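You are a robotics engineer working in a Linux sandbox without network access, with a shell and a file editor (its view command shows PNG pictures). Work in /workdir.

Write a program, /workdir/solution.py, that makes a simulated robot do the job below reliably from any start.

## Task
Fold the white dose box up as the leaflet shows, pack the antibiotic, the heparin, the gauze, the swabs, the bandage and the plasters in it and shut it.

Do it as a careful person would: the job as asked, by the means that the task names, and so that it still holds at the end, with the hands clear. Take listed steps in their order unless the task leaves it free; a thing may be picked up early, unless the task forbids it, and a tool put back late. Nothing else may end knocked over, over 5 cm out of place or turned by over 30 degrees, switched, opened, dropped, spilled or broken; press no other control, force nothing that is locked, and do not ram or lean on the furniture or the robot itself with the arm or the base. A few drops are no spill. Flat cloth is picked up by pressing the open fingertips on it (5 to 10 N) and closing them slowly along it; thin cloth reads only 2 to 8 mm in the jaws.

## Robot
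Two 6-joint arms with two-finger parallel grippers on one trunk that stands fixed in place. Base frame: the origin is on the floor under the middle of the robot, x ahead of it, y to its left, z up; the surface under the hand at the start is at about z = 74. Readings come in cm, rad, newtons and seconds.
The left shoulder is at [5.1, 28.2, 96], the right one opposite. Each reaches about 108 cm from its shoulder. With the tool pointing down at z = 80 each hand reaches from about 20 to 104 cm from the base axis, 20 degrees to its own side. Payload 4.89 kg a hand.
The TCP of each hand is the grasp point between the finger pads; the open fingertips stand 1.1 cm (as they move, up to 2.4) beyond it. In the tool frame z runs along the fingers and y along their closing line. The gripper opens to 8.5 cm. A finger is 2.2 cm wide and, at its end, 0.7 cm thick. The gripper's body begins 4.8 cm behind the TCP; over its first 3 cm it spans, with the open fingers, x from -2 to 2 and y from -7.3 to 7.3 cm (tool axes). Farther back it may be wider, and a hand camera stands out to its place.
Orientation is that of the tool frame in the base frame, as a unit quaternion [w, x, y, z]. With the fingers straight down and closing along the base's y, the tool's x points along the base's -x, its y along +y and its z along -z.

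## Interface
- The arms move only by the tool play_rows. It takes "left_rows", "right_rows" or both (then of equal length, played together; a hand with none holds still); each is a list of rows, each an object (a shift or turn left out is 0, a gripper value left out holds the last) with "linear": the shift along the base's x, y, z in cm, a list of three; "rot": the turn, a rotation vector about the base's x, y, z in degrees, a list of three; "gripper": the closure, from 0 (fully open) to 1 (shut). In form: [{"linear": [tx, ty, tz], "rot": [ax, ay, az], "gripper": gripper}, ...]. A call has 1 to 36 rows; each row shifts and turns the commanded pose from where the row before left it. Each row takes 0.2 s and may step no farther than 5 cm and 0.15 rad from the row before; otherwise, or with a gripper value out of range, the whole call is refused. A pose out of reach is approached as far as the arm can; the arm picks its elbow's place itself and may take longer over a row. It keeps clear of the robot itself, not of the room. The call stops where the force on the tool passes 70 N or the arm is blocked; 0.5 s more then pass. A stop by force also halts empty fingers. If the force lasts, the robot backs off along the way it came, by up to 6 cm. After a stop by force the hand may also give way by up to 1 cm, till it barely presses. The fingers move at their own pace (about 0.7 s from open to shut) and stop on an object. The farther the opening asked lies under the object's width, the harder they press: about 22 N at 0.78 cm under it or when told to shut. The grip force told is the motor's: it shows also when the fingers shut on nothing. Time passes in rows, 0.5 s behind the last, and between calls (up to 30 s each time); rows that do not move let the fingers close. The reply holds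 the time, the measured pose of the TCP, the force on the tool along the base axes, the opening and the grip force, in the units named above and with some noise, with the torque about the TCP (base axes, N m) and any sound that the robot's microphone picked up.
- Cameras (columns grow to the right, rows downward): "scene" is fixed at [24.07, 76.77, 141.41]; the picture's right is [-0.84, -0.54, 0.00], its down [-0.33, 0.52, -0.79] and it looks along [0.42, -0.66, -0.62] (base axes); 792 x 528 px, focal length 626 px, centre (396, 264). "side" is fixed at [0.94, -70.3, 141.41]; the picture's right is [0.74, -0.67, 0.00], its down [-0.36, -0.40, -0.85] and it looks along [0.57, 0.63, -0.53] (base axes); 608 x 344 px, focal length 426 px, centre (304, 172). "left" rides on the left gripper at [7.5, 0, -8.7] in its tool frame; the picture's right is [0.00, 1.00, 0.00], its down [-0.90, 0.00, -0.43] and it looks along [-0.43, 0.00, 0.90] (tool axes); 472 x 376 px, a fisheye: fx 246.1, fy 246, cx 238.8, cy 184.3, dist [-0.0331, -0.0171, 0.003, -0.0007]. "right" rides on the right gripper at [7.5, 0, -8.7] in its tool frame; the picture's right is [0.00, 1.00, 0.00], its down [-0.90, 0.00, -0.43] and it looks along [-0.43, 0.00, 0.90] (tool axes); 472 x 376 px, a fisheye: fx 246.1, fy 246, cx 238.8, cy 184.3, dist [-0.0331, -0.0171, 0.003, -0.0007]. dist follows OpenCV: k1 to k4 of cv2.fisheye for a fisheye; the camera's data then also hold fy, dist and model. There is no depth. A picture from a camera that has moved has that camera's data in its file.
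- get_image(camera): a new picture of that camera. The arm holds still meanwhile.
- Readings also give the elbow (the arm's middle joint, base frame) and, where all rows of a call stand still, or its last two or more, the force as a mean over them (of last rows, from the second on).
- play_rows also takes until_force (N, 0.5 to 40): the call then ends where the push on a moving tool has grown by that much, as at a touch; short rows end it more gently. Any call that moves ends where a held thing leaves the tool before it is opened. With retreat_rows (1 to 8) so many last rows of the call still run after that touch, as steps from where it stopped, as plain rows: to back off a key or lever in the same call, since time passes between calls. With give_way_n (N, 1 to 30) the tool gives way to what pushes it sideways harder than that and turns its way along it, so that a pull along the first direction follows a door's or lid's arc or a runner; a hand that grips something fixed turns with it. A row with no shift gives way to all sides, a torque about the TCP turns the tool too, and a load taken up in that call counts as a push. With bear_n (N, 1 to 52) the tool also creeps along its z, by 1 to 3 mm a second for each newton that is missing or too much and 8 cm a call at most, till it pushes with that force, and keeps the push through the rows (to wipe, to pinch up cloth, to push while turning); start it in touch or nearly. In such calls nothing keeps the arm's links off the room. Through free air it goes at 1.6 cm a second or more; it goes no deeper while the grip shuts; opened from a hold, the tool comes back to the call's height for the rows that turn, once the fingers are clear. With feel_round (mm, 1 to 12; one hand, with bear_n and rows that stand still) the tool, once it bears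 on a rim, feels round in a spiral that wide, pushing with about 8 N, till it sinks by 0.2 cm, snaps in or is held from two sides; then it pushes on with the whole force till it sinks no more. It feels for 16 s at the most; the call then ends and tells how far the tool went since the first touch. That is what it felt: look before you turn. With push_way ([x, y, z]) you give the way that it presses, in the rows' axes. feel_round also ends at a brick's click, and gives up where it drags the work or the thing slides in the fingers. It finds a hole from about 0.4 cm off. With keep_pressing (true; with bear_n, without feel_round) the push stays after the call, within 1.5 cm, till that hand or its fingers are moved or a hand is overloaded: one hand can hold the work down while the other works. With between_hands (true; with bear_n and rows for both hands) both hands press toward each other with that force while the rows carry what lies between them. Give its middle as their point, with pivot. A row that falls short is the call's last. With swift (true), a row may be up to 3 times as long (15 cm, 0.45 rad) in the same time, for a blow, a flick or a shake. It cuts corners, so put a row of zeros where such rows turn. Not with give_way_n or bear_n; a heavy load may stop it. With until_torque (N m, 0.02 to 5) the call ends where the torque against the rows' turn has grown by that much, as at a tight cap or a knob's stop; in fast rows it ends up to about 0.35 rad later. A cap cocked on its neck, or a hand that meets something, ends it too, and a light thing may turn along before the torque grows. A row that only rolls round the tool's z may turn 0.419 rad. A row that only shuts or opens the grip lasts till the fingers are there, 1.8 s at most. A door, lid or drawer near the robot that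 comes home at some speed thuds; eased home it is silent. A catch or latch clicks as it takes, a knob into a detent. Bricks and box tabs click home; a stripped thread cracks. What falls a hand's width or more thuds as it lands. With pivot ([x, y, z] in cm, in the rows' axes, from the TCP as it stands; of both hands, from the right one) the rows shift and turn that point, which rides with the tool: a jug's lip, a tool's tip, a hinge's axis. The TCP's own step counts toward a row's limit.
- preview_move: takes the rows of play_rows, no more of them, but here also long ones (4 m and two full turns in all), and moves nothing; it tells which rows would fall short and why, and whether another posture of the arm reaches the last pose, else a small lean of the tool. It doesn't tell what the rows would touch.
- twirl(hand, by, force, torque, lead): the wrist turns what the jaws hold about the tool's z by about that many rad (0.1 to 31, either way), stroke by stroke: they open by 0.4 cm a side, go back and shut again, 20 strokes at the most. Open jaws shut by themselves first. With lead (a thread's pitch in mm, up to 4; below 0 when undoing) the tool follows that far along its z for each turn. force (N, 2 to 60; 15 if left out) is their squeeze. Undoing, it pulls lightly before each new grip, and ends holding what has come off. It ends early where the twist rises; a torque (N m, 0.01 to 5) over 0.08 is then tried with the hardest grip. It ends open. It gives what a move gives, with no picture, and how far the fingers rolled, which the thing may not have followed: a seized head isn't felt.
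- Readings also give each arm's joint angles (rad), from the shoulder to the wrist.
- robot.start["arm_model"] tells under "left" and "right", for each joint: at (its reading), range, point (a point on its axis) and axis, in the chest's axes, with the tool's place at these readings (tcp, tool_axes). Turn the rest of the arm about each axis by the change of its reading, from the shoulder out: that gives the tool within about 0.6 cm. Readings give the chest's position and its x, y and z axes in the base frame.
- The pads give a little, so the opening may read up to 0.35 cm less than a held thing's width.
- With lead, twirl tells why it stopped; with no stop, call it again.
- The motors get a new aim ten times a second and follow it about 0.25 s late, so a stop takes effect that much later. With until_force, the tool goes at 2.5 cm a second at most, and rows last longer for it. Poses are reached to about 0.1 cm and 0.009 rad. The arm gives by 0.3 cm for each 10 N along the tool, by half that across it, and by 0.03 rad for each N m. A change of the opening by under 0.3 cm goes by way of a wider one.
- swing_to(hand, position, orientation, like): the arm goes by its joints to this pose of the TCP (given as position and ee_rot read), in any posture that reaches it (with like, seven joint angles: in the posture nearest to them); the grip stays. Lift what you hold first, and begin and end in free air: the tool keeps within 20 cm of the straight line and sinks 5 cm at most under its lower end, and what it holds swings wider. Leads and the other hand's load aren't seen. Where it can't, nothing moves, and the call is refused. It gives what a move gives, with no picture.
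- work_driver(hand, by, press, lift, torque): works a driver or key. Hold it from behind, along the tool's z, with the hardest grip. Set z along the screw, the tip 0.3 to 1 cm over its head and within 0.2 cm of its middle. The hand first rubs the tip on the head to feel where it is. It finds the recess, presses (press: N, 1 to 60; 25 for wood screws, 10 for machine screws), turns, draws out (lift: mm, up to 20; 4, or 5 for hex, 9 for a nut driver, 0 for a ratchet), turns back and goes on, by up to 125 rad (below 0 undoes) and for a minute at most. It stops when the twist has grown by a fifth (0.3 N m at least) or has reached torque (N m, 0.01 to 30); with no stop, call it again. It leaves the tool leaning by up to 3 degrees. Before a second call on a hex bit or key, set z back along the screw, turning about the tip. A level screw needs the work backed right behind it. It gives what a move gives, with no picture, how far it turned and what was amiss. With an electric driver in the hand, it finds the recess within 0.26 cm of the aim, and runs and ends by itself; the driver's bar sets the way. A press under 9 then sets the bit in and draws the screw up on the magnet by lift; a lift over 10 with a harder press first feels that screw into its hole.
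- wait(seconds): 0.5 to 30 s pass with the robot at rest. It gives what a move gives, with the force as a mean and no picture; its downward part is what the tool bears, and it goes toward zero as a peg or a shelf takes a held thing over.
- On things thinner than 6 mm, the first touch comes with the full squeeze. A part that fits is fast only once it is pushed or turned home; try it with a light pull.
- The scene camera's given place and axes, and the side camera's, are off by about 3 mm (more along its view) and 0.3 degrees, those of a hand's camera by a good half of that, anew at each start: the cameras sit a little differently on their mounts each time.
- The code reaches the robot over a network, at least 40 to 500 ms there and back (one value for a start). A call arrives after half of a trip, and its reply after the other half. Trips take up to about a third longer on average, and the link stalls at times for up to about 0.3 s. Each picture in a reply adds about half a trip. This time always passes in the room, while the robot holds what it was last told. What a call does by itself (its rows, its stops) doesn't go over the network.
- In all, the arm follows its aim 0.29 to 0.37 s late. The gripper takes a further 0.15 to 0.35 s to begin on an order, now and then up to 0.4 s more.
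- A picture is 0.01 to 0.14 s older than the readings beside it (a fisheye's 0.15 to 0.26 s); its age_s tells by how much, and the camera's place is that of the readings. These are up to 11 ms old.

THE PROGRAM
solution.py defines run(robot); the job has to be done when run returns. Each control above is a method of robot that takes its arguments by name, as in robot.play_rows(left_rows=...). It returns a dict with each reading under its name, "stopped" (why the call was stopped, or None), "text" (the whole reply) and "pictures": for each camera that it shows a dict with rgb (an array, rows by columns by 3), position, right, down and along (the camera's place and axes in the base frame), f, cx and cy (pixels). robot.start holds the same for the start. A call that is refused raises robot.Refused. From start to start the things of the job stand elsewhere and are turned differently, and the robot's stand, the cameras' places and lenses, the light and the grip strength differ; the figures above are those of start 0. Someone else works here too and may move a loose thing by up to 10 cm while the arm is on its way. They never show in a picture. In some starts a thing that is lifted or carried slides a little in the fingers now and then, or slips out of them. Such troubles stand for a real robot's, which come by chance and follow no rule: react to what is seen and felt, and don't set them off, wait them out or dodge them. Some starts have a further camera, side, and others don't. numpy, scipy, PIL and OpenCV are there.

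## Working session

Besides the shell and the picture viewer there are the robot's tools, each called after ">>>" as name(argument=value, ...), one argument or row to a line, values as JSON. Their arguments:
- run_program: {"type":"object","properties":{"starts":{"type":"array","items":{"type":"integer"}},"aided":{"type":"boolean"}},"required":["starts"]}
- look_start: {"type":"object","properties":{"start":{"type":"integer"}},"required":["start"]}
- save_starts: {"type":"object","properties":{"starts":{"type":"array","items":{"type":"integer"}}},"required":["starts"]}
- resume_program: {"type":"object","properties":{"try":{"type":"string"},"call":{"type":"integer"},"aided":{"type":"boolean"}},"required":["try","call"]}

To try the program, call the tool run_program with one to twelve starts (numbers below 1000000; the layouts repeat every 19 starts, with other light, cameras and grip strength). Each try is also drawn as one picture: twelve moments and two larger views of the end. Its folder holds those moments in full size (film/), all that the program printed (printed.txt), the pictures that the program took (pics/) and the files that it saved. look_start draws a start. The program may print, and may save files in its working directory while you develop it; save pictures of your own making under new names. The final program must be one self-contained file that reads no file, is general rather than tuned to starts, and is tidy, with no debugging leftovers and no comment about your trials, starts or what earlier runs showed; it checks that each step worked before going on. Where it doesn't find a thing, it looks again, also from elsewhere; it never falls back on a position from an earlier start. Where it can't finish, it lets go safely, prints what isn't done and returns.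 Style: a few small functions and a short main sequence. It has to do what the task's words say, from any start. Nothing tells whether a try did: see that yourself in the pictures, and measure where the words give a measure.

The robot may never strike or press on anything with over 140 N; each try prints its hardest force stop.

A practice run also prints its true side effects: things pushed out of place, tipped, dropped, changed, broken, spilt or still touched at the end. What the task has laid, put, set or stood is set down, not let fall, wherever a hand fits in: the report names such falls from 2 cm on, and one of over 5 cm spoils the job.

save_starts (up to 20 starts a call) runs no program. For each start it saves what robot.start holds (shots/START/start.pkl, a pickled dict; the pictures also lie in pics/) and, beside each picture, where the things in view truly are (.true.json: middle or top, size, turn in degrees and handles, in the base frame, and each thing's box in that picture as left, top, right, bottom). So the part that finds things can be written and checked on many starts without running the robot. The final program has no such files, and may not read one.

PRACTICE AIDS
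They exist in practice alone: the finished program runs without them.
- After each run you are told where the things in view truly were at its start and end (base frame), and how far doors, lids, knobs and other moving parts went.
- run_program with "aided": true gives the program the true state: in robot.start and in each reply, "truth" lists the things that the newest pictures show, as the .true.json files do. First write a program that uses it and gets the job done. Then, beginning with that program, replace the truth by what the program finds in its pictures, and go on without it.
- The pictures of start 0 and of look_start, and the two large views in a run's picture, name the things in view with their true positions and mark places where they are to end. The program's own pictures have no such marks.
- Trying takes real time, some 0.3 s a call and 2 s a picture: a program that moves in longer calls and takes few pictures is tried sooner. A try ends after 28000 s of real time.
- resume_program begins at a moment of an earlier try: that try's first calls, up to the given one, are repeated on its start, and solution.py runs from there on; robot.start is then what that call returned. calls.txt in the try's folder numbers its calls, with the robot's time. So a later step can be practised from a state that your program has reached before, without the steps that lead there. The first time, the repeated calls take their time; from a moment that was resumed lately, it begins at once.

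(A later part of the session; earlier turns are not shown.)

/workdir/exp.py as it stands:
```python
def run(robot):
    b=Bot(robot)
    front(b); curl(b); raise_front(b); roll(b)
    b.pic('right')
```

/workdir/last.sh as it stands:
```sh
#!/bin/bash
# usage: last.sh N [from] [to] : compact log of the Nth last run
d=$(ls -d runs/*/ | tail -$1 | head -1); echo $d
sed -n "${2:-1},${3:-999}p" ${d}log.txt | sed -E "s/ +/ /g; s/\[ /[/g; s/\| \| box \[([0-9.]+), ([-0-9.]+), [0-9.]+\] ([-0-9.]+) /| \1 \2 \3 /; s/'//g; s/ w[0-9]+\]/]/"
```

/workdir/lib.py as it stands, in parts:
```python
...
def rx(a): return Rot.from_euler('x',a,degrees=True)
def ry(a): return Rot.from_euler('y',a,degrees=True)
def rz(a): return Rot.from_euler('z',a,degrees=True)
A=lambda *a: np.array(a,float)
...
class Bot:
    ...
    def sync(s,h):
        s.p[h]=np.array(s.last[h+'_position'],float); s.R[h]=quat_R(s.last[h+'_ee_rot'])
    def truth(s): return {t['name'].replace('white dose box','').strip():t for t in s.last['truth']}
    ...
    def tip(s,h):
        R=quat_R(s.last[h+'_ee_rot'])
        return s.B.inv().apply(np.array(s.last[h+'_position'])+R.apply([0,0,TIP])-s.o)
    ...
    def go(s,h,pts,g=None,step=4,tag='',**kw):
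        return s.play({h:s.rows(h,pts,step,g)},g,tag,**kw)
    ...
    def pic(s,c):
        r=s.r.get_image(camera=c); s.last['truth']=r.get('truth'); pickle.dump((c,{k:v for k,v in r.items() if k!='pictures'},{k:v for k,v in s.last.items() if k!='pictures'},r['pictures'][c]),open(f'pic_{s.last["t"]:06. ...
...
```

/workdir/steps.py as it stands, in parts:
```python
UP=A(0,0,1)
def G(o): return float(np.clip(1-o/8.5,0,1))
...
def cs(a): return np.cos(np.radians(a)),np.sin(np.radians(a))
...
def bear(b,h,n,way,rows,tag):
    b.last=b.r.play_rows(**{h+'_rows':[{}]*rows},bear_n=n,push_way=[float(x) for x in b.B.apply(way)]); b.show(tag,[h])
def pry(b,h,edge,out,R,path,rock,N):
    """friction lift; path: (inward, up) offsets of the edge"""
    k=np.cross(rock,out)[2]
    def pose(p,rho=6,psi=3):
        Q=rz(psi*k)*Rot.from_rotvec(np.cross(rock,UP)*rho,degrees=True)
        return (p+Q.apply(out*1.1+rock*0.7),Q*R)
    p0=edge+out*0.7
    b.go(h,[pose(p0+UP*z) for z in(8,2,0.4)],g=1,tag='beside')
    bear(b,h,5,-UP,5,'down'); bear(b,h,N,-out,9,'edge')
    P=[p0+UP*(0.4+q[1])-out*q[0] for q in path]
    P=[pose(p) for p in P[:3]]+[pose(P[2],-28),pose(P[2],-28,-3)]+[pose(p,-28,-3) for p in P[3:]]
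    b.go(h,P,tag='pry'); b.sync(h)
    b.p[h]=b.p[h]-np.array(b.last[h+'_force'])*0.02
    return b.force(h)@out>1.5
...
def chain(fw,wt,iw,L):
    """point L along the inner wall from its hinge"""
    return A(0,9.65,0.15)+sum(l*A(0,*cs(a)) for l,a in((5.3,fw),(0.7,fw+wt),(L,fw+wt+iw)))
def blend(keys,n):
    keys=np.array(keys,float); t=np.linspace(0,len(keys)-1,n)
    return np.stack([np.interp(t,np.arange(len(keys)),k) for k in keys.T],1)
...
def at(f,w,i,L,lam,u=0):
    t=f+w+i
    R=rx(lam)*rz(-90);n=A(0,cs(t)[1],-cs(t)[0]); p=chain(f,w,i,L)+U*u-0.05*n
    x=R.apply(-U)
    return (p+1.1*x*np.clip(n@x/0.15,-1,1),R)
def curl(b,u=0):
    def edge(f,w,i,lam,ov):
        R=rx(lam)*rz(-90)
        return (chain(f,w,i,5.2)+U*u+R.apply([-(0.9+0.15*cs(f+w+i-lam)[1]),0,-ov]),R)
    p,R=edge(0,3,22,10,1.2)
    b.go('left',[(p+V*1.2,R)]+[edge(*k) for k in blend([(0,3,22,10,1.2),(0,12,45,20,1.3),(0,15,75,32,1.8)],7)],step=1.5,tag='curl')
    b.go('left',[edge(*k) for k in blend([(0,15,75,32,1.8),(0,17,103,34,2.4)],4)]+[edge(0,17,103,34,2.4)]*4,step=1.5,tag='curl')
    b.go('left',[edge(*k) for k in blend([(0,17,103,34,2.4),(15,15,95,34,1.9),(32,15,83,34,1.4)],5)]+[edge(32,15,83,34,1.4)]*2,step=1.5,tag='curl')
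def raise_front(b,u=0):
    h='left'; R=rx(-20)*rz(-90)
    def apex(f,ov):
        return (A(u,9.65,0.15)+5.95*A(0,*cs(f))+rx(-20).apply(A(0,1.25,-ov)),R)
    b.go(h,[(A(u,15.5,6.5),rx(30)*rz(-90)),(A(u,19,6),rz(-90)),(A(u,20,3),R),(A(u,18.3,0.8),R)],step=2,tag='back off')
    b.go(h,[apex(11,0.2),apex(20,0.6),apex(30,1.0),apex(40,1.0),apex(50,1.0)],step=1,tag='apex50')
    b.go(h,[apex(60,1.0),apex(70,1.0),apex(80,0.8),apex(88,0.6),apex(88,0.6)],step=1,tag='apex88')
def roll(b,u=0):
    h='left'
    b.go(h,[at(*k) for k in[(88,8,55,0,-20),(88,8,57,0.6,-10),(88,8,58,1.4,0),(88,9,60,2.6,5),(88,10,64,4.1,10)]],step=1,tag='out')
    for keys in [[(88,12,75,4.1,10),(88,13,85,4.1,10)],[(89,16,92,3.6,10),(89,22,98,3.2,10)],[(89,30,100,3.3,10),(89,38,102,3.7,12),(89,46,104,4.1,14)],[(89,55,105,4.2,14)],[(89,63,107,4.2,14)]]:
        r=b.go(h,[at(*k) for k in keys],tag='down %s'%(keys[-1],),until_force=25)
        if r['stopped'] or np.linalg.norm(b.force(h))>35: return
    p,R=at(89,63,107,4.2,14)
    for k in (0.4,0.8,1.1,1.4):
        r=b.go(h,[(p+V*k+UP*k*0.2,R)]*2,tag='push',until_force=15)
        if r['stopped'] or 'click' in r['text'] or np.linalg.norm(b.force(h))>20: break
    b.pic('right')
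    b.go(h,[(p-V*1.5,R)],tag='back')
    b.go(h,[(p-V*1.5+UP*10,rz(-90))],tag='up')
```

>>> resume_program(
  try="026_start6",
  call=25,
  aided=true,
)

```text
start 6: the program ran to its end; ended at 118 s after 25 calls; force stops 0; side effects: dose box is still touched; picture: runs/028_start6/film.png
truly, at the start (base frame, cm): white dose box middle [66.0, 8.3, 74.1], turned -169.0 degrees; antibiotic middle [78.4, 40.9, 75.1], turned 67.0 degrees; white dose box inside top [66.1, 8.1, 74.3], turned -169.0 degrees; heparin middle [85.5, 51.2, 75.0], turned -3.0 degrees; gauze middle [62.2, 40.7, 75.0], turned 143.0 degrees; swabs middle [57.5, -30.9, 75.1], turned -11.0 degrees; bandage middle [86.9, -30.9, 75.2], turned 95.0 degrees; plasters middle [64.2, -43.0, 74.9], turned -99.0 degrees; white dose box lid middle [70.7, -15.4, 74.1], turned to 0.0 degrees (shut 90.0, open 0.0); white dose box right lid wing middle [58.2, -18.2, 74.1], turned to 0.0 degrees (shut 90.0, open 0.0); white dose box lid flap middle [72.9, -26.6, 74.1], turned to 0.0 degrees (shut 90.0, open 0.0); white dose box back wall middle [68.4, -3.8, 74.1], turned to -0.0 degrees (shut 90.0, open 0.0); white dose box right back ear middle [54.8, -6.4, 74.1], turned to 0.0 degrees (shut 90.0, open 0.0); white dose box right front ear middle [50.1, 17.6, 74.1], turned to -0.0 degrees (shut 90.0, open 0.0); white dose box inner wall middle [62.5, 26.2, 74.1], turned to -0.0 degrees (shut 90.0, open 0.0); white dose box wall top middle [63.1, 23.3, 74.1], turned to -0.0 degrees (shut 90.0, open 0.0)
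truly, at the end (base frame, cm): white dose box middle [66.9, 8.2, 74.1], turned -169.0 degrees; antibiotic middle [78.4, 40.9, 75.1], turned 67.0 degrees; white dose box inside top [66.9, 8.0, 74.3], turned -169.0 degrees; heparin middle [85.5, 51.2, 75.0], turned -3.0 degrees; gauze middle [62.2, 40.7, 75.0], turned 143.0 degrees; swabs middle [57.5, -30.9, 75.1], turned -11.0 degrees; bandage middle [86.9, -30.9, 75.2], turned 95.0 degrees; plasters middle [64.2, -43.0, 74.9], turned -99.0 degrees; white dose box back wall middle [69.2, -3.9, 74.2], turned to 0.3 degrees (shut 90.0, open 0.0); white dose box right back ear middle [57.8, -6.0, 76.8], turned to -0.6 degrees (shut 90.0, open 0.0); white dose box right side middle [55.5, 6.0, 76.8], turned to 81.2 degrees (shut 90.0, open 0.0); white dose box left side middle [78.1, 10.4, 76.8], turned to 84.0 degrees (shut 90.0, open 0.0); white dose box left back ear middle [80.8, -1.5, 76.7], turned to -8.4 degrees (shut 90.0, open 0.0); white dose box right front ear middle [56.6, 15.8, 77.2], turned to 87.4 degrees (shut 90.0, open 0.0); white dose box left front ear middle [73.4, 19.1, 77.1], turned to 87.1 degrees (shut 90.0, open 0.0); white dose box front wall middle [64.5, 20.3, 74.2], turned to 0.8 degrees (shut 90.0, open 0.0)
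truly, parts that move: white dose box lid turns from 90 (shut) to 0 (open) degrees: 0 at the start, -0.3 to 0 on the way, -0.3 at the end; white dose box right lid wing turns from 90 (shut) to 0 (open) degrees: 0 at the start, 0 to 0 on the way, 0 at the end; white dose box lid flap turns from 90 (shut) to 0 (open) degrees: 0 at the start, 0 to 0 on the way, 0 at the end; white dose box back wall turns from 90 (shut) to 0 (open) degrees: -0 at the start, -0 to 0.3 on the way, 0.3 at the end; white dose box right back ear turns from 90 (shut) to 0 (open) degrees: 0 at the start, -10.1 to 0.2 on the way, -0.6 at the end; white dose box right front ear turns from 90 (shut) to 0 (open) degrees: -0 at the start, -10.1 to 161.3 on the way, 87.4 at the end; white dose box inner wall turns from 90 (shut) to 0 (open) degrees: -0 at the start, -0 to 105.7 on the way, 60.1 at the end; white dose box wall top turns from 90 (shut) to 0 (open) degrees: -0 at the start, -0 to 19.7 on the way, 5.5 at the end
```

```bash
cd /workdir; ./last.sh 1 | cut -c1-190 | grep -v -E "\] (beside|down l|edge)"
```

```text
runs/028_start6/
[87.1] pry l:[-0.61 19.34 4.21] F[-0.3 7.2 3.6] o0.01 | 66.8 8.2 -169.0 0 {iw: 38.3, wt: 19.7, rfe: 87.4}
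[88.9] let go l:[0.02 22.53 1.45] F[-0.4 -0.1 -0.7] o0.01 | 66.8 8.2 -169.0 0 {iw: 15.2, wt: 5.9}
[91.4] curl l:[-0.02 17.47 4.87] F[0.6 5.1 6.4] o0.01 | 66.8 8.2 -169.0 0 {iw: 72.1, wt: 14.8, rfe: 87.4, lfe: 87.1}
[93.6] curl l:[-0.23 15.15 3.52] F[1.2 1.9 3.5] o0.01 | 66.8 8.2 -169.0 0 {iw: 105.7, wt: 14.8, rfe: 87.4, lfe: 87.1}
[95.7] curl l:[-0.19 12.96 6.96] F[-0.1 0.1 0.4] o0.01 | 66.8 8.2 -169.0 0 {iw: 54.8, wt: 5.2, rfe: 87.4, lfe: 87.1}
[98.5] back off l:[-0.23 18.3 0.8 ] F[-0.7 0.2 0.5] o0.01 | 66.8 8.2 -169.0 0 {iw: 54.8, wt: 5.2, rfe: 87.4, lfe: 87.1}
[100.8] apex50 l:[-0.1 14.41 3.34] F[1.2 4.7 0.7] o0.01 | 66.9 8.2 -169.0 0 {iw: 105.5, wt: 15.4, fw: 9.6, rfe: 87.4, lfe: 87.1}
[103.0] apex88 l:[-0.05 10.74 5.15] F[-0.8 0.5 0.2] o0.01 | 66.9 8.2 -169.0 0 {iw: 60.1, fw: 0.8, wt: 5.5, rfe: 87.4, lfe: 87.1}
[105.4] out l:[0.02 6.85 7.56] F[0. 0.7 0.2] o0.01 | 66.9 8.2 -169.0 0 {rfe: 87.4, fw: 0.8, lfe: 87.1, iw: 60.1, wt: 5.5}
[106.9] down (88, 13, 85, 4.1, 10) l:[-0.01 6.14 5.75] F[-0.3 -0.1 0.8] o0.01 | 66.9 8.2 -169.0 0 {fw: 0.8, rfe: 87.4, lfe: 87.1, iw: 60.1, wt: 5.5}
[108.3] down (89, 22, 98, 3.2, 10) l:[-0.02 5.57 4.35] F[0.3 -0.1 -0.4] o0.01 | 66.9 8.2 -169.0 0 {fw: 0.8, rfe: 87.4, lfe: 87.1, wt: 5.5, iw: 60.1}
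[109.8] down (89, 46, 104, 4.1, 14) l:[-0.04 6.03 2.14] F[-0.5 -0.2 0. ] o0.01 | 66.9 8.2 -169.0 0 {fw: 0.8, rfe: 87.4, lfe: 87.1, wt: 5.5, iw: 60.1}
[110.8] down (89, 55, 105, 4.2, 14) l:[0.09 6.65 1.7 ] F[-0.5 -0.1 0.3] o0.01 | 66.9 8.2 -169.0 0 {fw: 0.8, lfe: 87.1, rfe: 87.4, wt: 5.5, iw: 60.1}
[111.8] down (89, 63, 107, 4.2, 14) l:[-0.03 7.2 1.4 ] F[-0.5 -0. -0.6] o0.01 | 66.9 8.2 -169.0 0 {fw: 0.8, rfe: 87.4, lfe: 87.1, wt: 5.5, iw: 60.1}
[112.8] push l:[-0.04 7.65 1.5 ] F[-0. -0.2 -0.7] o0.01 | 66.9 8.2 -169.0 0 {fw: 0.8, wt: 5.5, rfe: 87.4, lfe: 87.1, iw: 60.1}
[113.8] push l:[-0. 7.99 1.56] F[-0.8 0.5 -0.1] o0.01 | 66.9 8.2 -169.0 0 {fw: 0.8, wt: 5.5, rfe: 87.4, lfe: 87.1, iw: 60.1}
[114.9] push l:[-0.03 8.35 1.66] F[0.6 -1.1 1.2] o0.01 | 66.9 8.2 -169.0 0 {fw: 0.8, wt: 5.5, rfe: 87.4, iw: 60.1, lfe: 87.1}
[115.9] push l:[-0.13 8.64 1.69] F[0.6 0.3 0.4] o0.01 | 66.9 8.2 -169.0 0 {fw: 0.8, wt: 5.5, iw: 60.1, rfe: 87.4, lfe: 87.1}
[116.9] back l:[-0.04 5.74 1.33] F[-0.1 0. -0.2] o0.01 | 66.9 8.2 -169.0 0 {fw: 0.8, rfe: 87.4, lfe: 87.1, wt: 5.5, iw: 60.1}
[118.1] up l:[0.04 5.96 11.36] F[0.1 -0.1 -0.4] o0.01 | 66.9 8.2 -169.0 0 {rfe: 87.4, lfe: 87.1, fw: 0.8}
```

```bash
cd /workdir
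python3 - <<'E'
s=open('steps.py').read()
s=s.replace("def pry(b,h,edge,out,R,path,rock,N):","def pry(b,h,edge,out,R,path,rock,N,high=(8,2)):").replace("for z in(8,2,0.4)]","for z in (*high,0.4)]")
i=s.index("    b.go('left',[edge(*k) for k in blend([(0,17,103,34,2.4),(15");j=s.index('def roll(')
s=s[:i]+'''def raise_front(b,u=0):
    h='left'; R=rz(-90)
    b.go(h,[(A(u,16.5,2.5),rx(20)*R),(A(u,17.6,1.2),R)],step=2,tag='back off')
    path=[(6*(1-cs(a)[0]),6*cs(a)[1]+e) for a,e in [(3,.2),(6,.2),(9,.2)]+[(a,.3) for a in np.arange(13,46,4)]]
    assert pry(b,h,A(u,15.8,0),V,R,path,-U,13,())
    def apex(f,ov,lam,rock):
        Q=rx(lam)*ry(-rock)
        return (A(u,9.65,0.15)+5.95*A(0,*cs(f))+rx(lam).apply(A(0,1.25,-ov)),Q*R)
    b.go(h,[apex(58,0.8,-5,18),apex(70,1.0,-10,8),apex(80,0.8,-15,0),apex(88,0.6,-20,0),apex(88,0.6,-20,0)],step=1,tag='apex88')
'''+s[j:]
open('steps.py','w').write(s)
open('exp.py','w').write('''def run(robot):
    b=Bot(robot); b.p['left']=b.p['left']-np.array(b.last['left_force'])*0.02
    raise_front(b); roll(b)
    b.pic('right')
''')
E
cat lib.py steps.py exp.py > solution.py; grep 93.6 runs/028_start6/calls.txt
```

```text
32 93.6 s play_rows
```

>>> resume_program(
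  try="028_start6",
  call=32,
  aided=true,
)

```text
start 6: the program ran to its end; ended at 122 s after 20 calls; force stops 0; side effects: dose box is still touched; picture: runs/029_start6/film.png
truly, at the start (base frame, cm): white dose box middle [66.0, 8.3, 74.1], turned -169.0 degrees; antibiotic middle [78.4, 40.9, 75.1], turned 67.0 degrees; white dose box inside top [66.1, 8.1, 74.3], turned -169.0 degrees; heparin middle [85.5, 51.2, 75.0], turned -3.0 degrees; gauze middle [62.2, 40.7, 75.0], turned 143.0 degrees; swabs middle [57.5, -30.9, 75.1], turned -11.0 degrees; bandage middle [86.9, -30.9, 75.2], turned 95.0 degrees; plasters middle [64.2, -43.0, 74.9], turned -99.0 degrees; white dose box lid middle [70.7, -15.4, 74.1], turned to 0.0 degrees (shut 90.0, open 0.0); white dose box right lid wing middle [58.2, -18.2, 74.1], turned to 0.0 degrees (shut 90.0, open 0.0); white dose box lid flap middle [72.9, -26.6, 74.1], turned to 0.0 degrees (shut 90.0, open 0.0); white dose box back wall middle [68.4, -3.8, 74.1], turned to -0.0 degrees (shut 90.0, open 0.0); white dose box right back ear middle [54.8, -6.4, 74.1], turned to 0.0 degrees (shut 90.0, open 0.0); white dose box right front ear middle [50.1, 17.6, 74.1], turned to -0.0 degrees (shut 90.0, open 0.0); white dose box inner wall middle [62.5, 26.2, 74.1], turned to -0.0 degrees (shut 90.0, open 0.0); white dose box wall top middle [63.1, 23.3, 74.1], turned to -0.0 degrees (shut 90.0, open 0.0)
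truly, at the end (base frame, cm): white dose box middle [66.8, 8.2, 74.1], turned -169.0 degrees; antibiotic middle [78.4, 40.9, 75.1], turned 67.0 degrees; white dose box inside top [66.9, 8.1, 74.3], turned -169.0 degrees; heparin middle [85.5, 51.2, 75.0], turned -3.0 degrees; gauze middle [62.2, 40.7, 75.0], turned 143.0 degrees; bandage middle [86.9, -30.9, 75.2], turned 95.0 degrees; plasters middle [64.2, -43.0, 74.9], turned -99.0 degrees; white dose box back wall middle [69.2, -3.9, 74.2], turned to 0.3 degrees (shut 90.0, open 0.0); white dose box right back ear middle [57.8, -6.0, 76.8], turned to -0.6 degrees (shut 90.0, open 0.0); white dose box right side middle [55.5, 6.0, 76.8], turned to 81.2 degrees (shut 90.0, open 0.0); white dose box left side middle [78.1, 10.4, 76.8], turned to 84.0 degrees (shut 90.0, open 0.0); white dose box left back ear middle [80.8, -1.5, 76.7], turned to -8.4 degrees (shut 90.0, open 0.0); white dose box right front ear middle [56.5, 15.8, 77.2], turned to 87.4 degrees (shut 90.0, open 0.0); white dose box left front ear middle [73.4, 19.2, 77.1], turned to 87.1 degrees (shut 90.0, open 0.0); white dose box front wall middle [64.5, 20.3, 74.2], turned to 0.8 degrees (shut 90.0, open 0.0); white dose box inner wall middle [63.6, 24.7, 76.6], turned to 57.7 degrees (shut 90.0, open 0.0)
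truly, parts that move: white dose box lid turns from 90 (shut) to 0 (open) degrees: 0 at the start, -0.3 to 0 on the way, -0.3 at the end; white dose box right lid wing turns from 90 (shut) to 0 (open) degrees: 0 at the start, 0 to 0 on the way, 0 at the end; white dose box lid flap turns from 90 (shut) to 0 (open) degrees: 0 at the start, 0 to 0 on the way, 0 at the end; white dose box back wall turns from 90 (shut) to 0 (open) degrees: -0 at the start, -0 to 0.3 on the way, 0.3 at the end; white dose box right back ear turns from 90 (shut) to 0 (open) degrees: 0 at the start, -0.6 to 0 on the way, -0.6 at the end; white dose box right front ear turns from 90 (shut) to 0 (open) degrees: -0 at the start, -0 to 87.4 on the way, 87.4 at the end; white dose box inner wall turns from 90 (shut) to 0 (open) degrees: -0 at the start, -0 to 105.7 on the way, 57.7 at the end; white dose box wall top turns from 90 (shut) to 0 (open) degrees: -0 at the start, -0 to 19.7 on the way, 5.5 at the end
```

```bash
cd /workdir; ./last.sh 1 | cut -c1-190 | grep -v -E "\] (beside|down l)"
```

```text
runs/029_start6/
[95.2] back off l:[0.1 17.67 1.4 ] F[-2.1 1.5 4.8] o0.0 | 66.8 8.2 -169.0 0 {iw: 73.7, wt: 7.1, lfe: 87.1, rfe: 87.4}
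[100.2] edge l:[-0.32 16.88 1.54] F[0.4 10.3 6.6] o0.0 | 66.8 8.2 -169.0 0 {iw: 84.0, wt: 7.1, rfe: 87.4, lfe: 87.1}
[104.4] pry l:[-0.53 14.76 5.37] F[-0.9 2.7 -0.2] o0.0 | 66.8 8.2 -169.0 0 {iw: 93.9, wt: 13.5, fw: 10.1, rfe: 87.4, lfe: 87.1}
[106.7] apex88 l:[0.01 10.77 5.09] F[1.3 0.6 -0.3] o0.0 | 66.8 8.2 -169.0 0 {iw: 57.7, fw: 0.8, wt: 5.5, lfe: 87.1, rfe: 87.4}
[109.1] out l:[0.04 6.78 7.47] F[-0.2 -0.1 0.4] o0.0 | 66.8 8.2 -169.0 0 {lfe: 87.1, fw: 0.8, rfe: 87.4, iw: 57.7, wt: 5.5}
[110.5] down (88, 13, 85, 4.1, 10) l:[-0.02 6.07 5.69] F[0.9 0.7 -0.2] o0.0 | 66.8 8.2 -169.0 0 {fw: 0.8, rfe: 87.4, lfe: 87.1, iw: 57.7, wt: 5.5}
[111.9] down (89, 22, 98, 3.2, 10) l:[-0.06 5.55 4.26] F[-0.5 0.8 -0.1] o0.0 | 66.8 8.2 -169.0 0 {fw: 0.8, rfe: 87.4, lfe: 87.1, wt: 5.5, iw: 57.7}
[113.5] down (89, 46, 104, 4.1, 14) l:[0.01 5.96 2.16] F[-0.2 0.4 0. ] o0.0 | 66.8 8.2 -169.0 0 {fw: 0.8, lfe: 87.1, rfe: 87.4, wt: 5.5, iw: 57.7}
[114.4] down (89, 55, 105, 4.2, 14) l:[0.08 6.59 1.61] F[-0.7 -0.2 -0.5] o0.0 | 66.8 8.2 -169.0 0 {fw: 0.8, lfe: 87.1, rfe: 87.4, wt: 5.5, iw: 57.7}
[115.3] down (89, 63, 107, 4.2, 14) l:[0.01 7.18 1.33] F[0.5 -0.3 0.6] o0.0 | 66.8 8.2 -169.0 0 {fw: 0.8, lfe: 87.1, rfe: 87.4, wt: 5.5, iw: 57.7}
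[116.3] push l:[-0. 7.66 1.44] F[0.7 -0.1 0.6] o0.0 | 66.8 8.2 -169.0 0 {fw: 0.8, lfe: 87.1, rfe: 87.4, wt: 5.5, iw: 57.7}
[117.4] push l:[-0.02 7.95 1.5 ] F[-0. 0.9 -0.5] o0.0 | 66.8 8.2 -169.0 0 {fw: 0.8, wt: 5.5, lfe: 87.1, rfe: 87.4, iw: 57.7}
[118.5] push l:[-0.04 8.31 1.58] F[0.2 0.2 0.2] o0.0 | 66.8 8.2 -169.0 0 {fw: 0.8, wt: 5.5, rfe: 87.4, lfe: 87.1, iw: 57.7}
[119.5] push l:[-0.03 8.54 1.65] F[0.1 -1. 0.4] o0.0 | 66.8 8.2 -169.0 0 {fw: 0.8, wt: 5.5, rfe: 87.4, lfe: 87.1, iw: 57.7}
[120.4] back l:[-0.04 5.69 1.27] F[-0.2 0.2 -0.3] o0.0 | 66.8 8.2 -169.0 0 {fw: 0.8, rfe: 87.4, lfe: 87.1, wt: 5.5, iw: 57.7}
[121.9] up l:[0.04 5.84 11.31] F[-0.2 0.9 0.4] o0.0 | 66.8 8.2 -169.0 0 {rfe: 87.4, lfe: 87.1, fw: 0.8}
```

```bash
cd /workdir; python3 - <<'E'
s=open('steps.py').read()
i=s.index("def raise_front(");j=s.index('def roll(')
s=s[:i]+'''def raise_front(b,u=0):
    h='left'; R=rx(-20)*rz(-90)
    b.go(h,[at(0,12,100,2.3,15),at(0,10,92,2.0,-8)],step=2,tag='shift')
    b.go(h,[at(f,10,90,2.0,-8) for f in(7,14,21,28,35,42,49,49)],step=2,tag='lift')
    assert b.truth()['front wall']['now']>25
    def apex(f,ov):
        return (A(u,9.65,0.15)+5.95*A(0,*cs(f))+rx(-20).apply(A(0,1.25,-ov)),R)
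    b.go(h,[(A(u,16,5.5),R),(A(u,17.8,3.5),R),(A(u,17.8,1.2),R)],step=2,tag='back off')
    b.go(h,[apex(20,0.8),apex(30,1.0),apex(40,1.0),apex(50,1.0)],step=1,tag='apex50')
    b.go(h,[apex(60,1.0),apex(70,1.0),apex(80,0.8),apex(88,0.6),apex(88,0.6)],step=1,tag='apex88')
    assert b.truth()['front wall']['now']>75
'''+s[j:]
open('steps.py','w').write(s)
E
cat lib.py steps.py exp.py > solution.py
```

```text
(no output)
```

>>> resume_program(
  try="028_start6",
  call=32,
  aided=true,
)

```text
start 6: the program crashed; ended at 98 s after 2 calls; force stops 0; side effects: dose box is still touched; picture: runs/030_start6/film.png
truly, at the start (base frame, cm): white dose box middle [66.0, 8.3, 74.1], turned -169.0 degrees; antibiotic middle [78.4, 40.9, 75.1], turned 67.0 degrees; white dose box inside top [66.1, 8.1, 74.3], turned -169.0 degrees; heparin middle [85.5, 51.2, 75.0], turned -3.0 degrees; gauze middle [62.2, 40.7, 75.0], turned 143.0 degrees; swabs middle [57.5, -30.9, 75.1], turned -11.0 degrees; bandage middle [86.9, -30.9, 75.2], turned 95.0 degrees; plasters middle [64.2, -43.0, 74.9], turned -99.0 degrees; white dose box lid middle [70.7, -15.4, 74.1], turned to 0.0 degrees (shut 90.0, open 0.0); white dose box right lid wing middle [58.2, -18.2, 74.1], turned to 0.0 degrees (shut 90.0, open 0.0); white dose box lid flap middle [72.9, -26.6, 74.1], turned to 0.0 degrees (shut 90.0, open 0.0); white dose box back wall middle [68.4, -3.8, 74.1], turned to -0.0 degrees (shut 90.0, open 0.0); white dose box right back ear middle [54.8, -6.4, 74.1], turned to 0.0 degrees (shut 90.0, open 0.0); white dose box right front ear middle [50.1, 17.6, 74.1], turned to -0.0 degrees (shut 90.0, open 0.0); white dose box inner wall middle [62.5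, 26.2, 74.1], turned to -0.0 degrees (shut 90.0, open 0.0); white dose box wall top middle [63.1, 23.3, 74.1], turned to -0.0 degrees (shut 90.0, open 0.0)
truly, at the end (base frame, cm): white dose box middle [66.8, 8.2, 74.1], turned -169.0 degrees; antibiotic middle [78.4, 40.9, 75.1], turned 67.0 degrees; white dose box inside top [66.9, 8.1, 74.3], turned -169.0 degrees; heparin middle [85.5, 51.2, 75.0], turned -3.0 degrees; gauze middle [62.2, 40.7, 75.0], turned 143.0 degrees; swabs middle [57.5, -30.9, 75.1], turned -11.0 degrees; bandage middle [86.9, -30.9, 75.2], turned 95.0 degrees; plasters middle [64.2, -43.0, 74.9], turned -99.0 degrees; white dose box back wall middle [69.2, -3.9, 74.2], turned to 0.3 degrees (shut 90.0, open 0.0); white dose box inner wall middle [63.6, 24.8, 76.6], turned to 55.1 degrees (shut 90.0, open 0.0); white dose box front wall middle [64.5, 20.3, 74.2], turned to 0.3 degrees (shut 90.0, open 0.0); white dose box wall top middle [63.9, 23.3, 74.2], turned to 6.2 degrees (shut 90.0, open 0.0); white dose box left front ear middle [73.4, 19.1, 77.1], turned to 87.1 degrees (shut 90.0, open 0.0); white dose box right front ear middle [56.5, 15.8, 77.2], turned to 87.4 degrees (shut 90.0, open 0.0); white dose box right back ear middle [57.8, -6.0, 76.8], turned to -0.6 degrees (shut 90.0, open 0.0); white dose box right side middle [55.5, 6.0, 76.8], turned to 81.2 degrees (shut 90.0, open 0.0)
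truly, parts that move: white dose box lid turns from 90 (shut) to 0 (open) degrees: 0 at the start, 0 to 0 on the way, 0 at the end; white dose box right lid wing turns from 90 (shut) to 0 (open) degrees: 0 at the start, 0 to 0 on the way, 0 at the end; white dose box lid flap turns from 90 (shut) to 0 (open) degrees: 0 at the start, 0 to 0 on the way, 0 at the end; white dose box back wall turns from 90 (shut) to 0 (open) degrees: -0 at the start, -0 to 0.3 on the way, 0.3 at the end; white dose box right back ear turns from 90 (shut) to 0 (open) degrees: 0 at the start, -0.6 to 0 on the way, -0.6 at the end; white dose box right front ear turns from 90 (shut) to 0 (open) degrees: -0 at the start, -0 to 87.4 on the way, 87.4 at the end; white dose box inner wall turns from 90 (shut) to 0 (open) degrees: -0 at the start, -0 to 105.7 on the way, 55.1 at the end; white dose box wall top turns from 90 (shut) to 0 (open) degrees: -0 at the start, -0 to 14.8 on the way, 6.2 at the end
Traceback (most recent call last):
  File "solution.py", line 185, in run
    raise_front(b); roll(b)
    ~~~~~~~~~~~^^^
  File "solution.py", line 163, in raise_front
    assert b.truth()['front wall']['now']>25
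           ^^^^^^^^^^^^^^^^^^^^^^^^^^^^^^^^^
AssertionError
```

```bash
cd /workdir; ./last.sh 1 | cut -c1-230 | grep -v -E "\] (beside|down l)"
```

```text
runs/030_start6/
[95.4] shift l:[0.19 16.38 2.22] F[-1.4 3.2 2.3] o0.0 | 66.8 8.2 -169.0 0 {iw: 91.2, wt: 11.7, lfe: 87.1, rfe: 87.4}
[97.7] lift l:[0.18 12.93 5.59] F[-0. 0.3 0.1] o0.0 | 66.8 8.2 -169.0 0 {iw: 55.1, wt: 6.2, lfe: 87.1, rfe: 87.4}
```

```bash
cd /workdir
python3 - <<'E'
s=open('steps.py').read()
i=s.index("    b.go(h,[at(0,12,100,2.3,15)");j=s.index("    b.go(h,[apex(20,0.8)")
s=s[:i]+'''    def held(f,i,L=2.0): return (chain(f,5,i,L)+U*u,rx(f+5+i-90))
    def apex(f,ov):
        return (A(u,9.65,0.15)+5.95*A(0,*cs(f))+rx(-20).apply(A(0,1.25,-ov)),R)
    b.go(h,[(A(u,18.5,4),rx(15)*rz(-90)),(A(u,20.5,5),rz(-90)),(A(u,20,8),rx(-10)*rz(-60))],step=2,tag='back off'); b.sync(h)
    b.go(h,[held(0,57,8),held(0,57)],g=G(3.5),step=2,tag='straddle')
    b.go(h,[held(0,57)]*3,g=1,tag='grip')
    b.go(h,[held(f,57-f*0.2) for f in(7,14,21,28,35,42,49,55,55)],step=2,tag='lift')
    assert b.truth()['front wall']['now']>25
    b.go(h,[held(f,55) for f in(45,37,30)],step=2,tag='lower')
    b.go(h,[held(30,55)]*4+[held(30,55,7)],g=G(3.5),step=2,tag='let go'); b.sync(h)
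    b.go(h,[(A(u,20,10),R),(A(u,17.5,1.5),R)],g=1,step=2,tag='behind')
'''+s[j:].replace("[apex(20,0.8),","[")
open('steps.py','w').write(s)
E
cat lib.py steps.py exp.py > solution.py
```

```text
(no output)
```

>>> resume_program(
  try="028_start6",
  call=32,
  aided=true,
)

```text
start 6: the program ran to its end; ended at 124 s after 14 calls; force stops 0; side effects: dose box is still touched; dose box inner is still touched; picture: runs/031_start6/film.png
truly, at the start (base frame, cm): white dose box middle [66.0, 8.3, 74.1], turned -169.0 degrees; antibiotic middle [78.4, 40.9, 75.1], turned 67.0 degrees; white dose box inside top [66.1, 8.1, 74.3], turned -169.0 degrees; heparin middle [85.5, 51.2, 75.0], turned -3.0 degrees; gauze middle [62.2, 40.7, 75.0], turned 143.0 degrees; swabs middle [57.5, -30.9, 75.1], turned -11.0 degrees; bandage middle [86.9, -30.9, 75.2], turned 95.0 degrees; plasters middle [64.2, -43.0, 74.9], turned -99.0 degrees; white dose box lid middle [70.7, -15.4, 74.1], turned to 0.0 degrees (shut 90.0, open 0.0); white dose box right lid wing middle [58.2, -18.2, 74.1], turned to 0.0 degrees (shut 90.0, open 0.0); white dose box lid flap middle [72.9, -26.6, 74.1], turned to 0.0 degrees (shut 90.0, open 0.0); white dose box back wall middle [68.4, -3.8, 74.1], turned to -0.0 degrees (shut 90.0, open 0.0); white dose box right back ear middle [54.8, -6.4, 74.1], turned to 0.0 degrees (shut 90.0, open 0.0); white dose box right front ear middle [50.1, 17.6, 74.1], turned to -0.0 degrees (shut 90.0, open 0.0); white dose box inner wall middle [62.5, 26.2, 74.1], turned to -0.0 degrees (shut 90.0, open 0.0); white dose box wall top middle [63.1, 23.3, 74.1], turned to -0.0 degrees (shut 90.0, open 0.0)
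truly, at the end (base frame, cm): white dose box middle [66.9, 8.3, 74.1], turned -169.0 degrees; antibiotic middle [78.4, 40.9, 75.1], turned 67.0 degrees; white dose box inside top [66.9, 8.1, 74.3], turned -169.0 degrees; heparin middle [85.5, 51.2, 75.0], turned -3.0 degrees; gauze middle [62.2, 40.7, 75.0], turned 143.0 degrees; swabs middle [57.5, -30.9, 75.1], turned -11.0 degrees; bandage middle [86.9, -30.9, 75.2], turned 95.0 degrees; plasters middle [64.2, -43.0, 74.9], turned -99.0 degrees; white dose box inner wall middle [65.5, 15.4, 78.8], turned to 105.3 degrees (shut 90.0, open 0.0); white dose box wall top middle [65.1, 17.7, 79.8], turned to 16.0 degrees (shut 90.0, open 0.0); white dose box front wall middle [65.0, 17.8, 76.8], turned to 89.2 degrees (shut 90.0, open 0.0); white dose box back wall middle [69.2, -3.8, 74.2], turned to 0.4 degrees (shut 90.0, open 0.0); white dose box left front ear middle [73.5, 19.1, 77.1], turned to 89.5 degrees (shut 90.0, open 0.0); white dose box right front ear middle [56.7, 15.8, 77.2], turned to 89.4 degrees (shut 90.0, open 0.0); white dose box right back ear middle [57.9, -6.0, 76.8], turned to -0.6 degrees (shut 90.0, open 0.0); white dose box right side middle [55.6, 6.1, 76.8], turned to 82.4 degrees (shut 90.0, open 0.0)
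truly, parts that move: white dose box lid turns from 90 (shut) to 0 (open) degrees: 0 at the start, 0 to 0 on the way, 0 at the end; white dose box right lid wing turns from 90 (shut) to 0 (open) degrees: 0 at the start, 0 to 0 on the way, 0 at the end; white dose box lid flap turns from 90 (shut) to 0 (open) degrees: 0 at the start, 0 to 0 on the way, 0 at the end; white dose box back wall turns from 90 (shut) to 0 (open) degrees: -0 at the start, -0 to 0.5 on the way, 0.4 at the end; white dose box right back ear turns from 90 (shut) to 0 (open) degrees: 0 at the start, -0.6 to 0 on the way, -0.6 at the end; white dose box right front ear turns from 90 (shut) to 0 (open) degrees: -0 at the start, -0 to 90.2 on the way, 89.4 at the end; white dose box inner wall turns from 90 (shut) to 0 (open) degrees: -0 at the start, -0 to 105.7 on the way, 105.3 at the end; white dose box wall top turns from 90 (shut) to 0 (open) degrees: -0 at the start, -0 to 16.1 on the way, 16 at the end
```

```bash
cd /workdir; ./last.sh 1 | cut -c1-230 | grep -v -E "\] (beside|down l)"
```

```text
runs/031_start6/
[96.0] back off l:[0.12 20.06 8.02] F[0.4 0. 0.6] o0.0 | 66.8 8.2 -169.0 0 {iw: 53.9, wt: 6.7, fw: 1.0}
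[98.9] straddle l:[-0.12 16.58 1.9 ] F[-0.3 -0.1 0.9] o3.48 | 66.8 8.2 -169.0 0 {iw: 53.9, wt: 6.7, fw: 1.0, rfe: 87.4, lfe: 87.1}
[100.6] grip l:[-0.08 16.53 1.84] F[-0.8 -2.8 0.4] o0.25 | 66.8 8.2 -169.0 0 {iw: 55.0, wt: 6.1, rfe: 87.4, lfe: 87.1}
[103.0] lift l:[-0.04 12.58 6.86] F[-2.1 0.2 -5.6] o0.25 | 66.9 8.3 -169.0 0 {iw: 45.4, wt: 6.1, fw: 54.7, rfe: 87.4, lfe: 87.1}
[104.2] lower l:[-0.01 14.77 5.21] F[-1.6 -2.5 -2.2] o0.25 | 66.9 8.3 -169.0 0 {iw: 51.3, wt: 6.6, fw: 31.6, rfe: 87.4, lfe: 87.1}
[107.7] let go l:[0.02 14.78 10.1 ] F[-0.2 -1. 1.1] o3.49 | 66.9 8.3 -169.0 0 {iw: 51.7, wt: 6.6, fw: 24.0}
[111.8] behind l:[-0.02 17.5 1.58] F[-0.1 -0.5 -0.3] o0.01 | 66.9 8.3 -169.0 0 {iw: 51.7, wt: 6.6, fw: 24.0, rfe: 87.4, lfe: 87.1}
[113.6] apex50 l:[0.13 14.4 3.38] F[0.2 2.8 0.2] o0.01 | 66.9 8.3 -169.0 0 {wt: 6.6, iw: 51.7, fw: 48.9, lfe: 87.1, rfe: 87.4}
[115.8] apex88 l:[0.04 11.03 5.09] F[0.8 2.7 -0.9] o0.01 | 66.9 8.3 -169.0 0 {wt: 6.6, iw: 51.7, fw: 87.8, rfe: 89.2, lfe: 89.3}
[119.1] out l:[0.11 7. 7.6 ] F[0.3 -0.1 0.9] o0.01 | 66.9 8.3 -169.0 0 {iw: 73.3, wt: 9.6, fw: 82.4, lfe: 88.4, rfe: 88.0}
[120.6] down (88, 13, 85, 4.1, 10) l:[0.18 6.17 5.91] F[-0.6 0.4 2.7] o0.01 | 66.9 8.3 -169.0 0 {iw: 87.3, wt: 12.1, fw: 86.7, lfe: 89.1, rfe: 88.9}
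[122.0] down (89, 22, 98, 3.2, 10) l:[0.16 5.56 4.69] F[-1.4 -0.9 6.1] o0.01 | 66.9 8.3 -169.0 0 {iw: 100.4, wt: 14.5, fw: 89.8, lfe: 89.9, rfe: 90.2}
[123.6] down (89, 46, 104, 4.1, 14) l:[0.21 5.67 4.3 ] F[1.4 -2. 3.2] o0.01 | stopped in row 3 (left hand): F | box [66.9, 8.3, 74.1] -169.0 0 {iw: 105.3, wt: 16.1, fw: 89.2, lfe: 89.5, rfe: 89.4}
```

```bash
cd /workdir
grep -E " (122.0|120.6|119.1|115.8) " runs/031_start6/calls.txt
sed -i "s/^WATCH=.*/WATCH=['wall','front ear','side']/" lib.py
cat > exp.py <<'E'
def run(robot):
    b=Bot(robot); h='left'
    for n,rows in((10,12),(16,12),(24,12),(32,10)):
        bear(b,h,n,A(0,0.3,-0.95),rows,'bear%d'%n)
        if b.truth()['wall top']['now']>45: break
    else: return
    b.sync(h); b.p[h]=b.p[h]-np.array(b.last['left_force'])*0.02
    for keys in [[(89,50,100,4.1,14)],[(89,60,102,4.2,14)],[(89,70,102,4.2,14)]]:
        r=b.go(h,[at(*k) for k in keys],tag='down %s'%(keys[-1],),until_force=25)
        if r['stopped']: break
    for n in(10,16,22):
        bear(b,h,n,V,6,'push%d'%n)
    b.pic('right')
    b.sync(h); p=b.tip(h)
    b.go(h,[(p-V*2,rx(14)*rz(-90)),(p-V*2+UP*10,rz(-90))],tag='up')
E
cat lib.py steps.py exp.py > solution.py
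```

```text
41 115.8 s play_rows
42 119.1 s play_rows
43 120.6 s play_rows
44 122.0 s play_rows
```

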